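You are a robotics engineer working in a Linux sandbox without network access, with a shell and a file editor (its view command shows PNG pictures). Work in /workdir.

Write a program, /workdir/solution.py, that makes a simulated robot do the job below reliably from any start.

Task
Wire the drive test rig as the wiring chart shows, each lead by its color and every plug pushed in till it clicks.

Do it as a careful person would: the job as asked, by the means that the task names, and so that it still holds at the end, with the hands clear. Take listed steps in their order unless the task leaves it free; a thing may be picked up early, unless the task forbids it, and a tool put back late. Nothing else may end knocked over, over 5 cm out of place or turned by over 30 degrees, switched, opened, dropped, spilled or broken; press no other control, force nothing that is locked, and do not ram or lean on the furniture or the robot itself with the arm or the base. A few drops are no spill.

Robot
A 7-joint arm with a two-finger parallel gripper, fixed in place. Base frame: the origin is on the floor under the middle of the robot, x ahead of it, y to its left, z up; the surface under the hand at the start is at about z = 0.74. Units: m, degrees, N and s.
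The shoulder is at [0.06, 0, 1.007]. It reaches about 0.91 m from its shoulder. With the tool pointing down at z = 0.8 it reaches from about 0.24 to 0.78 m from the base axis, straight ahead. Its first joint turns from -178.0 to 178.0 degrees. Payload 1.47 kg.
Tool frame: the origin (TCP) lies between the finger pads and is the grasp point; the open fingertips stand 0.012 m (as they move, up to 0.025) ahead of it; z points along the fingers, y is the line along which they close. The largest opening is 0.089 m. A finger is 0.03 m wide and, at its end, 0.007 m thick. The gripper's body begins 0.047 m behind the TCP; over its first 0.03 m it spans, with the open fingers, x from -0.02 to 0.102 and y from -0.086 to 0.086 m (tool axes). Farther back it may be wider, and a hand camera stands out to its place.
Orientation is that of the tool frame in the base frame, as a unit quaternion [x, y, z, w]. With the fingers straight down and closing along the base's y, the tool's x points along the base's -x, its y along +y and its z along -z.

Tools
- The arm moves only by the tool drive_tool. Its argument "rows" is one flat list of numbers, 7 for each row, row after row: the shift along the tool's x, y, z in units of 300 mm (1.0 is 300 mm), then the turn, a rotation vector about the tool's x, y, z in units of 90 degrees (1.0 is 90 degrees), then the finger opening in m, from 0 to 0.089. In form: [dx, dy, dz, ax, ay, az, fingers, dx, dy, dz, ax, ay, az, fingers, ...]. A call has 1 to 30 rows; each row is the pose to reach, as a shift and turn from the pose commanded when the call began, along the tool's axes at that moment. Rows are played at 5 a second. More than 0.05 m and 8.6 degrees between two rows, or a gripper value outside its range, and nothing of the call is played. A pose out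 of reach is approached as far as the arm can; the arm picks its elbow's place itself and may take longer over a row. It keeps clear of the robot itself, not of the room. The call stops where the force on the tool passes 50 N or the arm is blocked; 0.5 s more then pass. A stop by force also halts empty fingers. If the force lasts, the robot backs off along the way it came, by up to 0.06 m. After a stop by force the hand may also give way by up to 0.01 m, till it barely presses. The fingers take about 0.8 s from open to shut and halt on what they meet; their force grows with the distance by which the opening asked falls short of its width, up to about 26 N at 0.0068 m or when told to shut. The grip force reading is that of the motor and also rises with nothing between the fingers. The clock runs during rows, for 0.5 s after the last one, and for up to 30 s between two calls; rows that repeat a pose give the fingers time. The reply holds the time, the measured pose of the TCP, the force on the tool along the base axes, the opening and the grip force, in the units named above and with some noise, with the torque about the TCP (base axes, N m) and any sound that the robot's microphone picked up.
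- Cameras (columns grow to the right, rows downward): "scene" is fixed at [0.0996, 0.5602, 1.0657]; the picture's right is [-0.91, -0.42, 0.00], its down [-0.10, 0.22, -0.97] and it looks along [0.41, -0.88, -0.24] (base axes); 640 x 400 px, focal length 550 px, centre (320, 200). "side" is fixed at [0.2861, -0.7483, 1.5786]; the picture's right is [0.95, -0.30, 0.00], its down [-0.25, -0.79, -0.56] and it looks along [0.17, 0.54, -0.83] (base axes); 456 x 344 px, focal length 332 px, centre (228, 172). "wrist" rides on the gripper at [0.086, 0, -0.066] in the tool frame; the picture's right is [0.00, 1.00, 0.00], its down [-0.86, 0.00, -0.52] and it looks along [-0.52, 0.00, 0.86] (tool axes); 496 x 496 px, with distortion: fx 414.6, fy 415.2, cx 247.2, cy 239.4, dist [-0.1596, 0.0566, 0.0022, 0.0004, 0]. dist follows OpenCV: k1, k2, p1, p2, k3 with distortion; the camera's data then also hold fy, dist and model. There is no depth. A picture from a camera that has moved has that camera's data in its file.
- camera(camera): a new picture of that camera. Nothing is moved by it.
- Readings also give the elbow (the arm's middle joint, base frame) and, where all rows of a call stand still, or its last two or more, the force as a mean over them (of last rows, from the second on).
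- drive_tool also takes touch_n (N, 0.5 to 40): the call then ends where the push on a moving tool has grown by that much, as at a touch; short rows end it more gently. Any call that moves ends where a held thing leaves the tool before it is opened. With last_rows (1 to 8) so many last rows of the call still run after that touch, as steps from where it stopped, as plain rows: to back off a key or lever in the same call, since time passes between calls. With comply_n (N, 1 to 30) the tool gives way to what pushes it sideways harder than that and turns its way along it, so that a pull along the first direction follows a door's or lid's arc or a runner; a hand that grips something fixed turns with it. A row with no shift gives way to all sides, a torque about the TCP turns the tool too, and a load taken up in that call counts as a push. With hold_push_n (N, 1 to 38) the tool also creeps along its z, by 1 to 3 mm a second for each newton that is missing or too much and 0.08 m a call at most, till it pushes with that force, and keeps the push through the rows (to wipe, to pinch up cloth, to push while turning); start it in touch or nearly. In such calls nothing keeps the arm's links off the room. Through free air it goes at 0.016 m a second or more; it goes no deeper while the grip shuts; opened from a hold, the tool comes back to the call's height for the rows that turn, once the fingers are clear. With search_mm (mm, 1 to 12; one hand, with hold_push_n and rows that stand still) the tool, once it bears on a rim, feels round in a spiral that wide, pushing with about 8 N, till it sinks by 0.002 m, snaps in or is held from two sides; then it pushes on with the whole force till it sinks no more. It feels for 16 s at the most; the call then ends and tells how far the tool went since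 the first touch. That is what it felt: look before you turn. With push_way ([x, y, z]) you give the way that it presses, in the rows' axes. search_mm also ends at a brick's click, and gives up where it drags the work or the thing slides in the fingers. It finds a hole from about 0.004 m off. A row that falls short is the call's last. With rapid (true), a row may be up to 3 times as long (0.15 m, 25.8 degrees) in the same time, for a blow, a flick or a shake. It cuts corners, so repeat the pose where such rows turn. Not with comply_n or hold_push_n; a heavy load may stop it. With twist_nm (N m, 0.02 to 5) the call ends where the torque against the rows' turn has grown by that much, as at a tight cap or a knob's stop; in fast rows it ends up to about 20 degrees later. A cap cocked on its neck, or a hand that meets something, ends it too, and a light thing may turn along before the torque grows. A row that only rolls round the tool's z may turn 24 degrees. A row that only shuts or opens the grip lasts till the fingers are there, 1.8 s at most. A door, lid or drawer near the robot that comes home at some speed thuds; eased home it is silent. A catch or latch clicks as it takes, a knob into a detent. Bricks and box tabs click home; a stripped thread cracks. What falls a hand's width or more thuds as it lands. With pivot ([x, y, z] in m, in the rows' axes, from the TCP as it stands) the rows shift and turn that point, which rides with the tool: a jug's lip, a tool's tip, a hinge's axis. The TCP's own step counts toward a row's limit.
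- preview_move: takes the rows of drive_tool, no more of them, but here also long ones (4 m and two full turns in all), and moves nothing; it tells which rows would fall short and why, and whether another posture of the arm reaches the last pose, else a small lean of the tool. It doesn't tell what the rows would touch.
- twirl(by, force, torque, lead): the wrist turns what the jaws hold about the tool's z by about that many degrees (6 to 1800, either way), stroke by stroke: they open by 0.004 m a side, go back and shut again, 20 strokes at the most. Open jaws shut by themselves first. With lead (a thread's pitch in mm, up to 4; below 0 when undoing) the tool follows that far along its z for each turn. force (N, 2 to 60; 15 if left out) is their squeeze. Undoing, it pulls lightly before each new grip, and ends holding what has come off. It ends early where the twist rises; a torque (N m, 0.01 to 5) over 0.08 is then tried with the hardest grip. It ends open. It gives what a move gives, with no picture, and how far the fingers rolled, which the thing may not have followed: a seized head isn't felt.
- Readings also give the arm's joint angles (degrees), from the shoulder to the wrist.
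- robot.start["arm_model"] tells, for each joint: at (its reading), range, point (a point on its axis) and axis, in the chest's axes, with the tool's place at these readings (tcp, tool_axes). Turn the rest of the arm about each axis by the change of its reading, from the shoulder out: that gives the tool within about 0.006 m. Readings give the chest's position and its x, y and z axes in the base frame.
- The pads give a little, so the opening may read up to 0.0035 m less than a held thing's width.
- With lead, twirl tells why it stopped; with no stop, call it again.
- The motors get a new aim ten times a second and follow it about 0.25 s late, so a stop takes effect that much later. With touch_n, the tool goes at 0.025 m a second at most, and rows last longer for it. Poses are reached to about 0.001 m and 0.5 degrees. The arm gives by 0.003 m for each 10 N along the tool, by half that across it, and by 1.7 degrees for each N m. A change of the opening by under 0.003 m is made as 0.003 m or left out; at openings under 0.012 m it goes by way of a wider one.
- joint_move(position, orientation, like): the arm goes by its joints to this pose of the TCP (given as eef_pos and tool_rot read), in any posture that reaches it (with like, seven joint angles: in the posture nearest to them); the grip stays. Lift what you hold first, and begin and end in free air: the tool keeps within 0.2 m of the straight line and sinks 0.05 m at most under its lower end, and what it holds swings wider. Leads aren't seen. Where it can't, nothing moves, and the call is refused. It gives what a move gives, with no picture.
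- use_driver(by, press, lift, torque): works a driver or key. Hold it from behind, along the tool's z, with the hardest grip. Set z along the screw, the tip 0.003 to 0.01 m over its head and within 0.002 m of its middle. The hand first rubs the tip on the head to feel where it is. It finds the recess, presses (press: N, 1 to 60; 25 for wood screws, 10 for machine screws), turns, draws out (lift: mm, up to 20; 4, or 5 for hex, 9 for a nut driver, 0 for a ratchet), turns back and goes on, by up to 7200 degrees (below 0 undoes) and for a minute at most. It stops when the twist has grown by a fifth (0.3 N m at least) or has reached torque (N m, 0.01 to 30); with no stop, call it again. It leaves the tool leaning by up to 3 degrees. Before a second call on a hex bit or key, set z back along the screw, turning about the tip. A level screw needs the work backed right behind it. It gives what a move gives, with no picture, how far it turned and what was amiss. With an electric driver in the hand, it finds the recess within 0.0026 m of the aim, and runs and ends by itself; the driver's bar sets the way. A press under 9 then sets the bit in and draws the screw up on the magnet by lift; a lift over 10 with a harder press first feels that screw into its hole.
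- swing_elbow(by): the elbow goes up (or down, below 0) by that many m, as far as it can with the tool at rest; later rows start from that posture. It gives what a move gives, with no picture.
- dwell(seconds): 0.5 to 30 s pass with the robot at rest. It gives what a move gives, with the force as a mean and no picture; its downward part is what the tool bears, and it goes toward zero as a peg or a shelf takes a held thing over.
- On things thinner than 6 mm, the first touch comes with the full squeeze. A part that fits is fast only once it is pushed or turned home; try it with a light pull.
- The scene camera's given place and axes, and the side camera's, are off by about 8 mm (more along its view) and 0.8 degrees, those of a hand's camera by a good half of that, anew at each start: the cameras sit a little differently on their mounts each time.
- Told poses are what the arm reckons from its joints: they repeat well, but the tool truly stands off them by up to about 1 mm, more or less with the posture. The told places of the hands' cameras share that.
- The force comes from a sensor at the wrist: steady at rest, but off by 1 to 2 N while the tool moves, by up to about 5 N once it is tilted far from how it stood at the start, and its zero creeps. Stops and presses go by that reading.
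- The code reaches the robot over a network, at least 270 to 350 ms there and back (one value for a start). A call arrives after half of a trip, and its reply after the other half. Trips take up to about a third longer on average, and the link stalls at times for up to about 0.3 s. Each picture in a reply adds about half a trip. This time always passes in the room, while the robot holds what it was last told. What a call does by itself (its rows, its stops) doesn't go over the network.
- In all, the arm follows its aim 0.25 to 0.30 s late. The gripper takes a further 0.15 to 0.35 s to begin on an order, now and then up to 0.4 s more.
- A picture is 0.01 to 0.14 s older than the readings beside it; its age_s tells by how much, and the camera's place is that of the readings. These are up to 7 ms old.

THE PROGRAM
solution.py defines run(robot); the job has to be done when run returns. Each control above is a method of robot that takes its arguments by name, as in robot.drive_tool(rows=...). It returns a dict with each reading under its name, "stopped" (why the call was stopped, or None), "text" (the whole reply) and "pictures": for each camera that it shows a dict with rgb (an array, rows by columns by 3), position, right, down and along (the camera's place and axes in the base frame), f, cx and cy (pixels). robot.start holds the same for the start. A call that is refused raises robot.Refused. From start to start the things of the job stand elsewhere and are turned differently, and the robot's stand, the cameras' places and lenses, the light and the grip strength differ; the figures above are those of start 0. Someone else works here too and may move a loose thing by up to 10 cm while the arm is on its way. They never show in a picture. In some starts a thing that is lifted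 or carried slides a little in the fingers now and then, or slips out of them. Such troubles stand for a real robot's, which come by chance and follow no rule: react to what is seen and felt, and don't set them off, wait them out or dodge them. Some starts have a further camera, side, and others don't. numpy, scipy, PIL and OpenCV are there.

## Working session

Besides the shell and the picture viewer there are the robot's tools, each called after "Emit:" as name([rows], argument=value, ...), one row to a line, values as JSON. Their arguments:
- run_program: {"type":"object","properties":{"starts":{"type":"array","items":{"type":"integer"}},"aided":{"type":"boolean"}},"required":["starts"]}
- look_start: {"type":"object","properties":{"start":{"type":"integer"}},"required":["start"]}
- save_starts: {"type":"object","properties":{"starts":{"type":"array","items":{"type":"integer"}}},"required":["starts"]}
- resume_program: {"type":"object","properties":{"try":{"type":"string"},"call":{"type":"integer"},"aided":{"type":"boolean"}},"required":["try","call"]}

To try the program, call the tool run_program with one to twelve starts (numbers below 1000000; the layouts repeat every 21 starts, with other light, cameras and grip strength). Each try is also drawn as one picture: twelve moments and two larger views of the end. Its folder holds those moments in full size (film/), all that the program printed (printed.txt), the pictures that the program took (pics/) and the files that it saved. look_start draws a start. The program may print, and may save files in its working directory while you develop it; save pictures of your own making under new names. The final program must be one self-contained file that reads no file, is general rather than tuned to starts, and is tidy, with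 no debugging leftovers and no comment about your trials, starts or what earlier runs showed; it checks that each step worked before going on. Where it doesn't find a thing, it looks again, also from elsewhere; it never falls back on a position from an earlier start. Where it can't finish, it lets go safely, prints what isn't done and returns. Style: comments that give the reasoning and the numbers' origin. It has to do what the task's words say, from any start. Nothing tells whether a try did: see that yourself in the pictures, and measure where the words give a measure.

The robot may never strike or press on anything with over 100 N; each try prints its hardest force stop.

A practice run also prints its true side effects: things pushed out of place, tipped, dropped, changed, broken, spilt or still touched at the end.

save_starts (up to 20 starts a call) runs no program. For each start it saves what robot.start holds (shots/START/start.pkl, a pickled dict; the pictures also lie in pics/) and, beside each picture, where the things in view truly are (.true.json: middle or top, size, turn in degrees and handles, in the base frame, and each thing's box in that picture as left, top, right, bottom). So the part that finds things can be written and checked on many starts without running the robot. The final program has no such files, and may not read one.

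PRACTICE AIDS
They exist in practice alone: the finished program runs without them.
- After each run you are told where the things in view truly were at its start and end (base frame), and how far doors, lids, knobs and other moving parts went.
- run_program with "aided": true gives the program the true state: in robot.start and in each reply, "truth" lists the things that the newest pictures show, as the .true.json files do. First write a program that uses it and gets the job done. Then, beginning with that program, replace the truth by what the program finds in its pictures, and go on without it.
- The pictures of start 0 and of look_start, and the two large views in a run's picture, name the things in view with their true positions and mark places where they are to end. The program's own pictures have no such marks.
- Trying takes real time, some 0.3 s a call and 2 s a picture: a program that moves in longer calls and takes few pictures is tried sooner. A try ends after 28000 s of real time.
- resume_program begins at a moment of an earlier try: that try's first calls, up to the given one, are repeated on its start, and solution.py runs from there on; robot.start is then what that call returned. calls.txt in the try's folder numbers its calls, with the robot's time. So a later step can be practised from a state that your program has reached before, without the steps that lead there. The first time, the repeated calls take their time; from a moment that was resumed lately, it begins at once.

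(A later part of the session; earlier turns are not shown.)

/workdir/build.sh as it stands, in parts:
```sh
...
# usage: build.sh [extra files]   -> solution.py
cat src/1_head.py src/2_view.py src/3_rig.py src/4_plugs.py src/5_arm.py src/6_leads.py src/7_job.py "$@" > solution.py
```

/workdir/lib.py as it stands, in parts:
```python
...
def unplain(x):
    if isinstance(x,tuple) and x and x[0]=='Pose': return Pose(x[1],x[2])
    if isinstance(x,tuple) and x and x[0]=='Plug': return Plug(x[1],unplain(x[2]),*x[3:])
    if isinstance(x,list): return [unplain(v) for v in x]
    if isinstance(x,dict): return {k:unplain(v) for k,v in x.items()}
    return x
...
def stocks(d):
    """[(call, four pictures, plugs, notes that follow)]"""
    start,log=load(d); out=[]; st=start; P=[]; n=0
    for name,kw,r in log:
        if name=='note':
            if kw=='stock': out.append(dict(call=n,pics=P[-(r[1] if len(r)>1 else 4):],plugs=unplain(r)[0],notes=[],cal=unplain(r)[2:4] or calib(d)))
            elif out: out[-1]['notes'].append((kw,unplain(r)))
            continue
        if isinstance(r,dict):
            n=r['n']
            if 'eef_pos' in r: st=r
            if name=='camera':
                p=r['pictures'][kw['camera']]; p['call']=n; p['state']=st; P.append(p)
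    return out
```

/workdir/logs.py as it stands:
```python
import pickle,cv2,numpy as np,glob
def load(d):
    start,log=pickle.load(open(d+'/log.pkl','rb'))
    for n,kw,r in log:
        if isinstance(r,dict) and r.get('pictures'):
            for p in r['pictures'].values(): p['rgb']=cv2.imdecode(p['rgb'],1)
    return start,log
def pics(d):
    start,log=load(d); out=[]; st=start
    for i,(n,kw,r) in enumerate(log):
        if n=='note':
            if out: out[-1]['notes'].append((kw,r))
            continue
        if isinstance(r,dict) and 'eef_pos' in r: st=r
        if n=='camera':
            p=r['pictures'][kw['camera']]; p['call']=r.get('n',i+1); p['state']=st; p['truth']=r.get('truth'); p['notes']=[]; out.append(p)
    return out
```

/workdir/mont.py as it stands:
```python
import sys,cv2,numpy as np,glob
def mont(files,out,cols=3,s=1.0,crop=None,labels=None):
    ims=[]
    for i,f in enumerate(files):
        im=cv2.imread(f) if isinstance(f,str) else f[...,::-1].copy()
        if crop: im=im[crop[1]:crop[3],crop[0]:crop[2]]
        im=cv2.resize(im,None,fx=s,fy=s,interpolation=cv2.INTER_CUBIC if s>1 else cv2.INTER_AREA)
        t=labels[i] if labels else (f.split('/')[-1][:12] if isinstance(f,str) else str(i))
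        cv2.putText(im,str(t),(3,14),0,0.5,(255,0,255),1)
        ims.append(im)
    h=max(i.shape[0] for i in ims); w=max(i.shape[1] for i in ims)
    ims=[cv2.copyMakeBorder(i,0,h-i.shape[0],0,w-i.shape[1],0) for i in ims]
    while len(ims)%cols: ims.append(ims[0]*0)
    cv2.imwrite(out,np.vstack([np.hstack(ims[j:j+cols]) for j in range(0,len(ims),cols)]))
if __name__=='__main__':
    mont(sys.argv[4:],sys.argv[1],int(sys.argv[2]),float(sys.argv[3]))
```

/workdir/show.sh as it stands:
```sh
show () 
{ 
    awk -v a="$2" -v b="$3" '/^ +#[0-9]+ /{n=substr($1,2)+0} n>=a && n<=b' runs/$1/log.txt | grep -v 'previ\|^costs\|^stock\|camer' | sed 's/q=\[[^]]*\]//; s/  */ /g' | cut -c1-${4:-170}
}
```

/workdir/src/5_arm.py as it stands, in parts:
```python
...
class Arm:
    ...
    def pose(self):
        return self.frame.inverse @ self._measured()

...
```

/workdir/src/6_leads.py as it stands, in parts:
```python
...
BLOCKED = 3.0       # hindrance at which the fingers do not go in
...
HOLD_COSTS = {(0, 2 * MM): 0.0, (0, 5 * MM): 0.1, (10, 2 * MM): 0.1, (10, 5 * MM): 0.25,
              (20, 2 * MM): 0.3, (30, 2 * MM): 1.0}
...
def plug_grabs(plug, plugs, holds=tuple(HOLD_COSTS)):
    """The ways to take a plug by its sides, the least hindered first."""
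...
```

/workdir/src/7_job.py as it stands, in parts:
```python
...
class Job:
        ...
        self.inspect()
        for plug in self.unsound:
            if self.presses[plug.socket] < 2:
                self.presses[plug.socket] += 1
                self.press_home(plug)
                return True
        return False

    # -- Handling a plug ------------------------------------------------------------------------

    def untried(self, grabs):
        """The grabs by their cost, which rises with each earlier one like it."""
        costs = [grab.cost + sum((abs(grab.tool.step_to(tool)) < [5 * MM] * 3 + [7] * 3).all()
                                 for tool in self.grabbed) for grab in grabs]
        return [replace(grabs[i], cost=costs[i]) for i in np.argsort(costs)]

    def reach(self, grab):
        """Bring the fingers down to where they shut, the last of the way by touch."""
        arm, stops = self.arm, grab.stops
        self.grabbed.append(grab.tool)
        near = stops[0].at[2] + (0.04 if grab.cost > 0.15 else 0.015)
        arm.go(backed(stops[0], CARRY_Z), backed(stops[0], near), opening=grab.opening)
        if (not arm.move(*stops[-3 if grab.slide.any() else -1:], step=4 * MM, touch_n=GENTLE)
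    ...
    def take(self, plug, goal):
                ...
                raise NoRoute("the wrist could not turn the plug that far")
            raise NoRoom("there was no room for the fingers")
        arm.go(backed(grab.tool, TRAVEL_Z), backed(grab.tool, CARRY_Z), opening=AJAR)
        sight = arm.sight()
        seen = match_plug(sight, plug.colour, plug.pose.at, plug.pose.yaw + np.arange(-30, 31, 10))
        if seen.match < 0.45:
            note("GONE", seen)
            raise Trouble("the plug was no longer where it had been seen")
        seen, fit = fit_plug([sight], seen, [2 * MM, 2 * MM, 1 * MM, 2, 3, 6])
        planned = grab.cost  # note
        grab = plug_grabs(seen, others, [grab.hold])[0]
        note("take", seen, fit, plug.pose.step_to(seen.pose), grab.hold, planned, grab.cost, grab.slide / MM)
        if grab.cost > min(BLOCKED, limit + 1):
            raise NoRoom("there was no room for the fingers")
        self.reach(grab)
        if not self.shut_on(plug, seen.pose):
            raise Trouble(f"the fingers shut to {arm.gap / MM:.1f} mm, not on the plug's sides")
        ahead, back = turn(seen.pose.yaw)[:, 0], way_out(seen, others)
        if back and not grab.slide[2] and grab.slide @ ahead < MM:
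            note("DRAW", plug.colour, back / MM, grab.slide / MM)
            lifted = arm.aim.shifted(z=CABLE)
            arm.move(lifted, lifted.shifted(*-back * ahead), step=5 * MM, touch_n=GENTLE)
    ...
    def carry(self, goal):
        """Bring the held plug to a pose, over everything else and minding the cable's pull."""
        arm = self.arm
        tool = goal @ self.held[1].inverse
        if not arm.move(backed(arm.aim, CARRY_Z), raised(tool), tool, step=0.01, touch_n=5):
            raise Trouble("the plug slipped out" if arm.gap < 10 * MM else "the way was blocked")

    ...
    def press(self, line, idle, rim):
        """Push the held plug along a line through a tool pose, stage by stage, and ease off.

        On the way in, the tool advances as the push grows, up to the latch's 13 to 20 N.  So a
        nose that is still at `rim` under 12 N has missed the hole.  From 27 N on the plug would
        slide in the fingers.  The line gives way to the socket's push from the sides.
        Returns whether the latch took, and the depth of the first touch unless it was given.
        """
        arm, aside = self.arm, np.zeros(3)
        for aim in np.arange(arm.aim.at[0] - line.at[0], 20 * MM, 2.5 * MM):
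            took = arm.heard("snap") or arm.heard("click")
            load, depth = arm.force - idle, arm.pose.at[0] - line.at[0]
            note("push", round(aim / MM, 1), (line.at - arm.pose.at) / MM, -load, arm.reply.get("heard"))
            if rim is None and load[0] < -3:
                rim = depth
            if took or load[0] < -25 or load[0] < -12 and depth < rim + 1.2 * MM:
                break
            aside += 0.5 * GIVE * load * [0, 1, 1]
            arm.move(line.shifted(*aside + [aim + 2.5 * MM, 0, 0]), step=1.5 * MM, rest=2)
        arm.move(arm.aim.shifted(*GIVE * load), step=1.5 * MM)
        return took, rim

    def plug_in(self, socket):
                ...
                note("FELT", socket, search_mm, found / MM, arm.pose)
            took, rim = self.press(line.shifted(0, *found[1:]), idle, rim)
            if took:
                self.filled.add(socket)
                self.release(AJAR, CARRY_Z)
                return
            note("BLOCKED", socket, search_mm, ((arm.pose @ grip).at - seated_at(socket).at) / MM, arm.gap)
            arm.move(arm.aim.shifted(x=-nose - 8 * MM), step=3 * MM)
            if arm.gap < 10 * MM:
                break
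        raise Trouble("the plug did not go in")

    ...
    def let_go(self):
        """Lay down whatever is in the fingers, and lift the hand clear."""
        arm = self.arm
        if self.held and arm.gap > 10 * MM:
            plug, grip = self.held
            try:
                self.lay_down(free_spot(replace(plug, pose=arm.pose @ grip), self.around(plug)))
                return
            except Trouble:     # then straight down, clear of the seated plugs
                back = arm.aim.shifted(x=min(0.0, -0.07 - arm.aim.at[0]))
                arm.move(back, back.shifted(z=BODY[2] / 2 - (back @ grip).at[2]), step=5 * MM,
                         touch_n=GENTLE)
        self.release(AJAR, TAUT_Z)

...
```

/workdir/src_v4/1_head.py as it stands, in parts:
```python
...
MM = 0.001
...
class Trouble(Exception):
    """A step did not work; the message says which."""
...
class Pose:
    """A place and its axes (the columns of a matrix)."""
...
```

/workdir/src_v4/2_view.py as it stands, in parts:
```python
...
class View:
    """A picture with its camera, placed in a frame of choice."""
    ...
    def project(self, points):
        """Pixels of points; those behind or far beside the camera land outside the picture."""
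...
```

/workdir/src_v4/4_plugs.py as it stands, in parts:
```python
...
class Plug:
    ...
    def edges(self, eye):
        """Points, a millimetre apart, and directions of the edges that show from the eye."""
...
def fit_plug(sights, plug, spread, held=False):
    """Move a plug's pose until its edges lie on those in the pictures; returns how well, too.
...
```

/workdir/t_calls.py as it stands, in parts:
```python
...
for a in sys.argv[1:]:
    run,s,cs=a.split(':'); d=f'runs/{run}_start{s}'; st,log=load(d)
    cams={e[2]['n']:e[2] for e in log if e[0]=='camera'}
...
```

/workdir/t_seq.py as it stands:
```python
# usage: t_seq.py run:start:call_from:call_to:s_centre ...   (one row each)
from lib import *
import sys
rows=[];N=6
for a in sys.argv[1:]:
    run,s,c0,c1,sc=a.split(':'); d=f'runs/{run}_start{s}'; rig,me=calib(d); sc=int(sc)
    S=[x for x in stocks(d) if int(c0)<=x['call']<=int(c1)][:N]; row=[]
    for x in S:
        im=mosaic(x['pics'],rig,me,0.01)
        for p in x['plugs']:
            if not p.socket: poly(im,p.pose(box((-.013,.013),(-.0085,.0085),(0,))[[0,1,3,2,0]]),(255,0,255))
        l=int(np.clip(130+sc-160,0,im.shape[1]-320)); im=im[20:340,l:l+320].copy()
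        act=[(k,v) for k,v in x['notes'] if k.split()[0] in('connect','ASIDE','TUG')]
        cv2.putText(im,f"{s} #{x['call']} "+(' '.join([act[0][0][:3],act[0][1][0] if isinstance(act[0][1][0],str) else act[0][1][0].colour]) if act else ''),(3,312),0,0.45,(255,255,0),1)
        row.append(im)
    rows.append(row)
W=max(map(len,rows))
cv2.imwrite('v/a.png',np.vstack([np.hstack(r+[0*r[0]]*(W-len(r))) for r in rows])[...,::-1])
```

```bash
cd /workdir && cat > t_close.py <<'E'
# usage: t_close.py run:start:call ... : close look before a take, with the fitted plug
from lib import *
import sys
ims=[]
for a in sys.argv[1:]:
    run,s,c=a.split(':'); d=f'runs/{run}_start{s}'; st,log=load(d); c=int(c)
    i=[i for i,e in enumerate(log) if e[0]=='camera' and e[2]['n']==c][0]
    stock=[e for e in log[:i] if e[0]=='note' and e[1]=='stock'][-1][2]; rig=Pose(*stock[2][1:]); me=stock[3]
    v=View(log[i][2]['pictures']['wrist'],rig,me); pl=unplain(log[i+1][2])[0]; k=3
    im=cv2.resize(v.rgb,None,fx=k,fy=k,interpolation=cv2.INTER_CUBIC)
    pts,_=pl.edges(v.pose.at)
    for q in v.project(pl.pose(pts)): cv2.circle(im,tuple(int(t) for t in (q+.5)*k),1,(255,0,255),-1)
    x0,y0=[int(t) for t in v.project(pl.pose.at)*k]; im=cv2.copyMakeBorder(im,400,400,400,400,0)[y0+200:y0+600,x0+200:x0+600].copy()
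    cv2.putText(im,a,(3,20),0,0.6,(255,255,0),1); ims.append(im)
W=min(4,len(ims)); ims+=[0*ims[0]]*(-len(ims)%W)
cv2.imwrite('v/a.png',np.vstack([np.hstack(ims[i:i+W]) for i in range(0,len(ims),W)])[...,::-1])
E
python t_close.py 021:29:534 021:27:278 021:21:600 021:34:369
```

```text
(no output)
```

View /workdir/v/a.png

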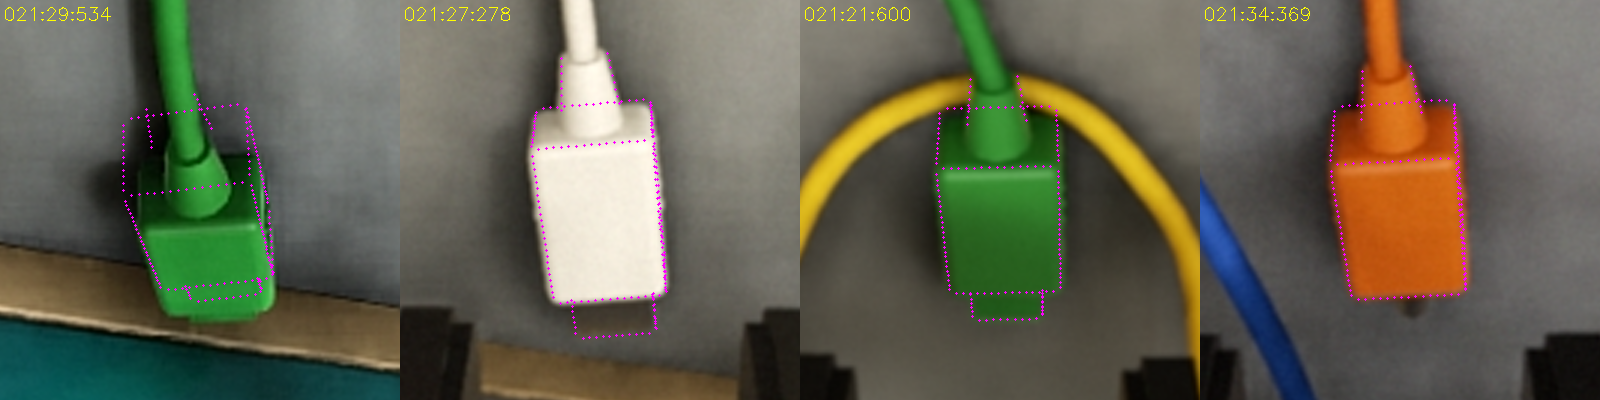

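```bash
cd /workdir && cat > t_tug3.py <<'E'
from lib import *
import sys,os
f='v/tugs.pkl'; C=pickle.load(open(f,'rb')) if os.path.exists(f) else {}
for d in sorted(sum([glob.glob(f'runs/{a}*') for a in sys.argv[1:]],[])):
    if d in C: continue
    C[d]=[]
    if 'TUG' not in open(d+'/loud.txt').read(): continue
    S=stocks(d)
    for a,b in zip(S,S[1:]):
        N=dict(a['notes'])
        if 'TUG' in N and 'tugged' in N:
            pl,tool,cost,slide,drag=N['TUG'][:5]
            c=[p for p in b['plugs'] if p.colour==pl.colour and not p.socket]
            if not c: continue
            q=min(c,key=lambda p:np.linalg.norm(p.pose.at-pl.pose.at-np.r_[drag[:2],0]*MM*.5))
            C[d].append(dict(call=a['call'],col=pl.colour,at=pl.pose.at,yaw=pl.pose.yaw,cable=pl.cable,tool=tool.at,drag=np.array(drag)*MM,at2=q.pose.at,yaw2=q.pose.yaw,gap=N['tugged'][0],mate=any(p.colour==pl.colour and p.socket for p in a['plugs'])))
pickle.dump(C,open(f,'wb'))
for d,T in C.items():
  for t in T:
    k=np.linalg.norm((t['cable']-t['tool'])[:,:2],axis=1).argmin(); P=t['cable'][k]; B=t['cable'][0]; D=t['drag']
    u=(P+D-B)[:2]; far=np.linalg.norm(u); pull=u/far*max(0,far-np.linalg.norm((P-B)[:2]))
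    print(d[5:8]+':'+d.split('start')[1],t['call'],t['col'][:3],int(t['mate']),'at',(t['at'][:2]/MM).round(),'yaw %.0f>%.0f'%(t['yaw'],t['yaw2']),'arc',k*6,'drag',(D[:2]/MM).round(),'string',(pull/MM).round(),'got',((t['at2']-t['at'])[:2]/MM).round(),'gap %.1f'%(float(t['gap'])*1000))
E
python t_tug3.py 017 021
```

```text
017:21 180 ora 0 at [ -46. -244.] yaw 60>50 arc 72 drag [-45. -15.] string [-29. -28.] got [-24. -11.] gap 1000.0
017:21 355 ora 0 at [ -94. -238.] yaw 50>90 arc 12 drag [-45.  15.] string [-41.   4.] got [-63.  12.] gap 1000.0
017:21 407 ora 1 at [ -13. -176.] yaw 70>70 arc 78 drag [-70.   0.] string [-43. -26.] got [-64. -26.] gap 1000.0
017:21 627 gre 1 at [-143. -555.] yaw 20>60 arc 24 drag [-45. -45.] string [-47. -42.] got [-1.  0.] gap 0.0
017:21 649 gre 1 at [-144. -554.] yaw 60>80 arc 24 drag [-45.  45.] string [-35.  15.] got [-51.  43.] gap 1000.0
017:22 209 ora 1 at [ -94. -249.] yaw -30>-50 arc 12 drag [-45.   0.] string [-43.   5.] got [-39.  -9.] gap 1000.0
017:24 347 bla 1 at [ -52. -177.] yaw -20>-50 arc 48 drag [-45. -45.] string [-42. -12.] got [-42. -47.] gap 1000.0
017:25 110 ora 0 at [ -81. -195.] yaw -170>-0 arc 12 drag [-45.   0.] string [-21.   1.] got [-42.   1.] gap 1000.0
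017:25 228 bla 1 at [ -63. -183.] yaw -30>-60 arc 36 drag [-45. -60.] string [-45. -25.] got [-48. -63.] gap 1000.0
017:25 446 blu 1 at [ -48. -404.] yaw 10>20 arc 48 drag [-70. -30.] string [-72. -20.] got [-47.   5.] gap 1000.0
017:27 76 red 1 at [-166.   21.] yaw 90>110 arc 12 drag [-45.   0.] string [-35.  -9.] got [-45.   1.] gap 1000.0
017:27 98 red 1 at [-211.   22.] yaw 110>120 arc 12 drag [-45.   0.] string [-31.  -9.] got [-42.   1.] gap 1000.0
017:27 124 red 1 at [-253.   23.] yaw 120>140 arc 12 drag [-45.   0.] string [-27.  -7.] got [-36.  -5.] gap 1000.0
017:27 158 red 1 at [-289.   18.] yaw 140>150 arc 12 drag [-45.   0.] string [-24.  -5.] got [-23. -10.] gap 1000.0
017:27 197 red 1 at [-311.    8.] yaw 150>150 arc 12 drag [-45.   0.] string [-23.  -4.] got [-11.  -5.] gap 0.0
017:27 236 red 1 at [-322.    3.] yaw 150>150 arc 12 drag [-45.   0.] string [-23.  -4.] got [-5. -6.] gap 0.0
017:27 282 red 1 at [-327.   -3.] yaw 150>150 arc 12 drag [-45.   0.] string [-23.  -4.] got [-2. -6.] gap 0.0
017:27 328 red 1 at [-329.   -9.] yaw 150>150 arc 12 drag [-45.   0.] string [-23.  -4.] got [-1. -6.] gap 0.0
017:27 375 red 1 at [-330.  -15.] yaw 150>150 arc 12 drag [-45.   0.] string [-23.  -4.] got [-1. -3.] gap 0.0
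017:27 420 red 1 at [-331.  -18.] yaw 150>150 arc 24 drag [-45.   0.] string [-2. -1.] got [-1. -4.] gap 0.0
017:27 467 red 1 at [-332.  -23.] yaw 150>160 arc 12 drag [-45.   0.] string [-22.  -3.] got [-4. -4.] gap 0.0
017:27 616 ora 1 at [-132. -328.] yaw -10>-70 arc 96 drag [-45. -15.] string [-34.  10.] got [-53. -28.] gap 1000.0
017:27 700 whi 1 at [ -60. -229.] yaw 40>60 arc 12 drag [-45. -15.] string [-44. -18.] got [-44. -12.] gap 1000.0
017:27 803 blu 1 at [ -94. -365.] yaw 40>60 arc 24 drag [-45. -45.] string [-47. -43.] got [-38. -25.] gap 1000.0
017:27 932 blu 1 at [ -37. -280.] yaw 40>40 arc 48 drag [-45.  30.] string [-32.  -1.] got [-36.  16.] gap 1000.0
017:27 1081 blu 1 at [ -73. -260.] yaw 50>40 arc 72 drag [-45.  15.] string [-27. -11.] got [-25.  -3.] gap 1000.0
017:27 1276 whi 0 at [ -63. -213.] yaw 10>20 arc 36 drag [-45. -30.] string [-47. -25.] got [-46. -31.] gap 1000.0
017:29 274 bla 1 at [-51. -73.] yaw 40>40 arc 24 drag [-45. -45.] string [-48. -41.] got [-38. -43.] gap 1000.0
017:29 498 gre 1 at [ -23. -504.] yaw 10>30 arc 72 drag [-45. -45.] string [-52. -30.] got [-26.  -2.] gap 0.0
017:29 552 gre 1 at [ -48. -506.] yaw 30>30 arc 72 drag [-45. -45.] string [-49. -39.] got [-19.  -8.] gap 0.0
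017:29 606 yel 1 at [ -19. -511.] yaw 40>30 arc 96 drag [-45.  30.] string [-43.   3.] got [-1. -3.] gap 1000.0
017:29 626 yel 1 at [ -20. -514.] yaw 30>20 arc 84 drag [-45.  30.] string [-43.   3.] got [-0. -7.] gap 1000.0
017:29 646 yel 1 at [ -21. -522.] yaw 20>120 arc 72 drag [-45.  30.] string [-43.   4.] got [-231.  -64.] gap 0.0
017:32 212 blu 1 at [-113. -367.] yaw 50>70 arc 12 drag [-45. -15.] string [-42. -19.] got [-43.  -7.] gap 1000.0
017:33 143 blu 1 at [ -22. -426.] yaw -40>-50 arc 24 drag [-45.  15.] string [-42.  20.] got [-37.  15.] gap 1000.0
017:34 418 bla 1 at [-58. -54.] yaw 40>60 arc 12 drag [-45. -15.] string [-42. -19.] got [-47. -12.] gap 1000.0
017:37 283 bla 1 at [ -34. -156.] yaw -10>-40 arc 48 drag [-45. -60.] string [-52. -32.] got [-55. -71.] gap 1000.0
017:40 288 blu 1 at [ -97. -211.] yaw 60>60 arc 114 drag [-45.  15.] string [-13. -11.] got [2. 0.] gap 0.0
017:40 308 whi 1 at [ -36. -271.] yaw 40>40 arc 24 drag [-45. -45.] string [-48. -41.] got [-22. -24.] gap 1000.0
017:40 366 blu 1 at [ -96. -211.] yaw 60>70 arc 36 drag [-45.  15.] string [-27.  -7.] got [-51.  16.] gap 1000.0
017:40 388 blu 1 at [-147. -194.] yaw 70>70 arc 108 drag [-45.   0.] string [-11. -16.] got [-26. -32.] gap 1000.0
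017:40 545 ora 1 at [ -59. -263.] yaw 40>-30 arc 114 drag [-45.  45.] string [-43.   6.] got [-44. -82.] gap 1000.0
021:21 210 ora 1 at [ -12. -212.] yaw 70>70 arc 90 drag [-45.  15.] string [-16. -11.] got [-2. -7.] gap 2.3
021:21 230 ora 1 at [ -14. -219.] yaw 70>70 arc 84 drag [-45.  15.] string [-18. -11.] got [  0. -12.] gap 2.1
021:21 250 ora 1 at [ -14. -231.] yaw 70>70 arc 78 drag [-45.  15.] string [-21. -12.] got [-1. -6.] gap 2.3
021:21 270 ora 1 at [ -15. -238.] yaw 70>60 arc 72 drag [-45.  15.] string [-22. -11.] got [  1. -16.] gap 3.2
021:21 290 ora 1 at [ -14. -254.] yaw 60>20 arc 132 drag [-70.  15.] string [-55. -17.] got [ -7. -56.] gap 3.2
021:21 310 ora 1 at [ -22. -310.] yaw 20>-20 arc 90 drag [-70. -45.] string [-74. -35.] got [-89. -90.] gap 2.1
021:24 280 bla 1 at [ -50. -177.] yaw -20>-60 arc 48 drag [-45. -60.] string [-45. -20.] got [-45. -62.] gap 1.7
021:27 273 whi 0 at [ -30. -270.] yaw 10>10 arc 12 drag [-45. -15.] string [-45. -15.] got [2. 0.] gap 6.8
021:27 298 whi 0 at [ -28. -270.] yaw 10>10 arc 24 drag [-45. -15.] string [-45. -15.] got [-44. -13.] gap 3.7
021:29 281 bla 1 at [-31. -85.] yaw 30>40 arc 12 drag [-45. -30.] string [-45. -29.] got [-42. -31.] gap 6.7
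021:29 509 gre 1 at [ -23. -504.] yaw 10>20 arc 126 drag [-45. -60.] string [-57. -37.] got [  2. -16.] gap 2.9
021:34 450 bla 1 at [-56. -54.] yaw 40>60 arc 12 drag [-45. -15.] string [-43. -19.] got [-46. -13.] gap 6.4
021:40 342 ora 1 at [ -55. -264.] yaw 40>-30 arc 120 drag [-45.  60.] string [-47.  13.] got [-81.  45.] gap 2.7
```

```bash
cd /workdir && . ./show.sh; show 021_start27 279 290; python t_seq.py 021:27:230:360:280 021:40:300:420:280
```

```text
TUG white<[ -30. -269.5 6.5] y10.0 p0.0 r0.0>0.87 <[ -63.9 -277.6 26.3] y18.0 p0.0 r0.0> 0.720 [0. 0. 0.] [-45. -15. 0.]
 #280 drive t=557.5 p=[0.5455, -0.2964, 0.8594] F=[-0.8, 0.5, 0.0] gap=0.0156 
 #281 drive t=558.7 p=[0.5462, -0.2965, 0.8062] F=[-0.9, 0.5, 0.3] gap=0.0156 
 #282 drive t=561.8 p=[0.5457, -0.296, 0.7659] F=[-0.2, 0.4, 0.3] gap=0.0156 
 #283 drive t=563.4 p=[0.5457, -0.2962, 0.7657] F=[-0.78, 0.5, 0.03] gap=0.0068 
 #284 drive t=566.4 p=[0.5034, -0.2755, 0.768] F=[-0.6, 0.5, 0.0] gap=0.0068 
tugged 0.007
 #285 drive t=567.6 p=[0.5032, -0.2758, 0.7679] F=[-0.7, 0.69, 0.18] gap=0.016 
 #286 drive t=577.0 p=[0.5004, -0.2737, 0.9795] F=[-0.7, 0.8, 0.1] gap=0.016 
 #288 drive t=581.0 p=[0.6414, -0.0018, 1.046] F=[-0.7, 0.1, 0.1] gap=0.0887 
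```

View /workdir/v/a.png

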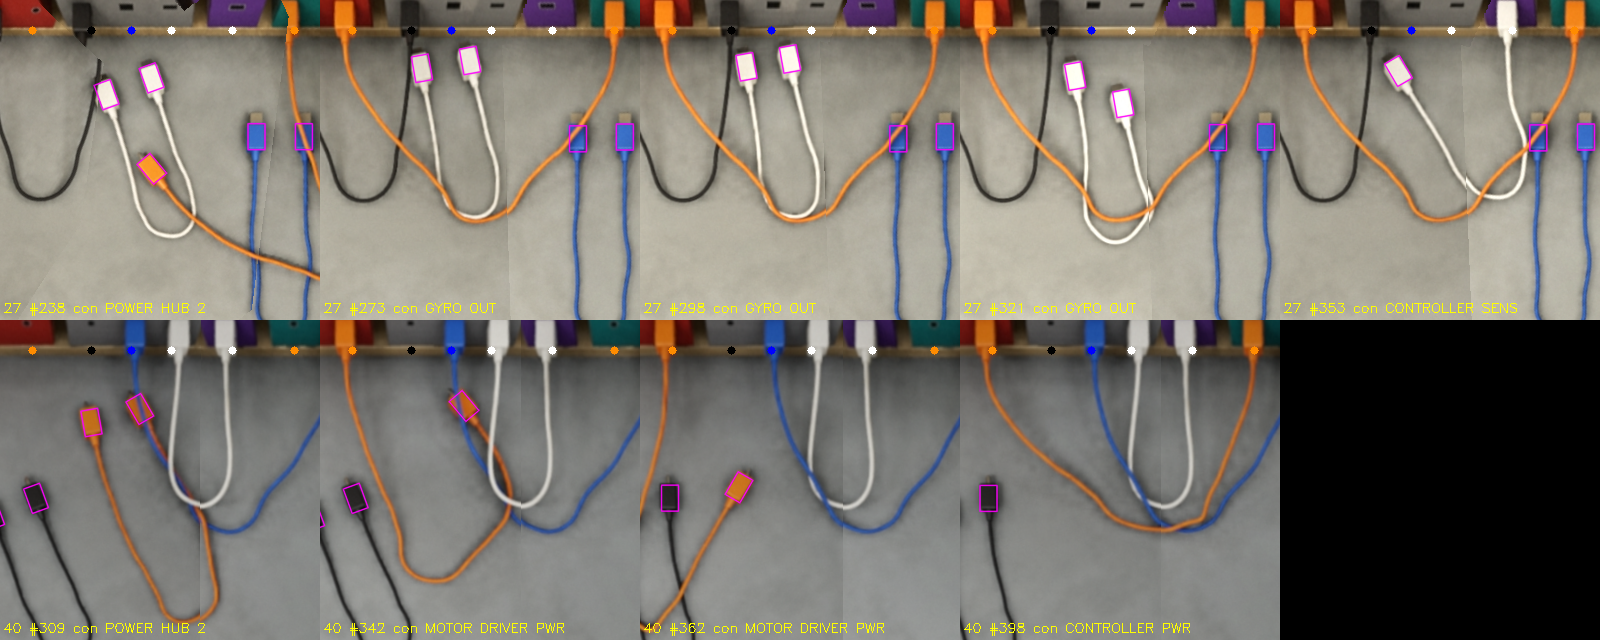

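```bash
cd /workdir && rm -rf src_v5 && cp -r src src_v5 && python - <<'E'
p='src/7_job.py'
s=open(p).read()
def rep(a,b):
    global s
    assert s.count(a)==1,a
    s=s.replace(a,b)
rep("""        seen, fit = fit_plug([sight], seen, [2 * MM, 2 * MM, 1 * MM, 2, 3, 6])
        planned = grab.cost  # note
        grab = plug_grabs(seen, others, [grab.hold])[0]
""","""        # At the rig's foot, the survey's view from above may be the better first guess.
        seen, fit = max((fit_plug([sight], guess, [2 * MM, 2 * MM, 1 * MM, 2, 3, 6])
                         for guess in (seen, plug)), key=lambda fitted: fitted[1])
        planned = grab.cost  # note
        holds = [hold for hold in HOLD_COSTS if hold[0] == grab.hold[0]]       # of the same lean
        grab = self.untried(plug_grabs(seen, others, holds))[0]
""")
rep("""        if grab.cost > min(BLOCKED, limit + 1):
""","""        if grab.cost > limit:
""")
rep("""            if took or load[0] < -25 or load[0] < -12 and depth < rim + 1.2 * MM:
                break
""","""            missed = load[0] < -12 and depth < rim + 1.2 * MM
            if took or missed or load[0] < -25 or not self.holding:
                break
""")
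rep("""    # -- Handling a plug ------------------------------------------------------------------------
""","""    # -- Handling a plug ------------------------------------------------------------------------

    @property
    def holding(self):
        \"\"\"Whether a plug's body is between the fingers, rather than its boot or nothing.\"\"\"
        return self.held is not None and self.arm.gap > 10 * MM
""")
rep("""            raise Trouble("the plug slipped out" if arm.gap < 10 * MM else "the way was blocked")""",
"""            raise Trouble("the way was blocked" if self.holding else "the plug slipped out")""")
rep("""            if arm.gap < 10 * MM:
                break
        raise""","""            if not self.holding:
                break
        raise""")
rep("""        if self.held and arm.gap > 10 * MM:
""","""        if self.holding:
""")
open(p,'w').write(s)
E
./build.sh src/dev_tail.py && python -c "import solution"
```

```text
(no output)
```

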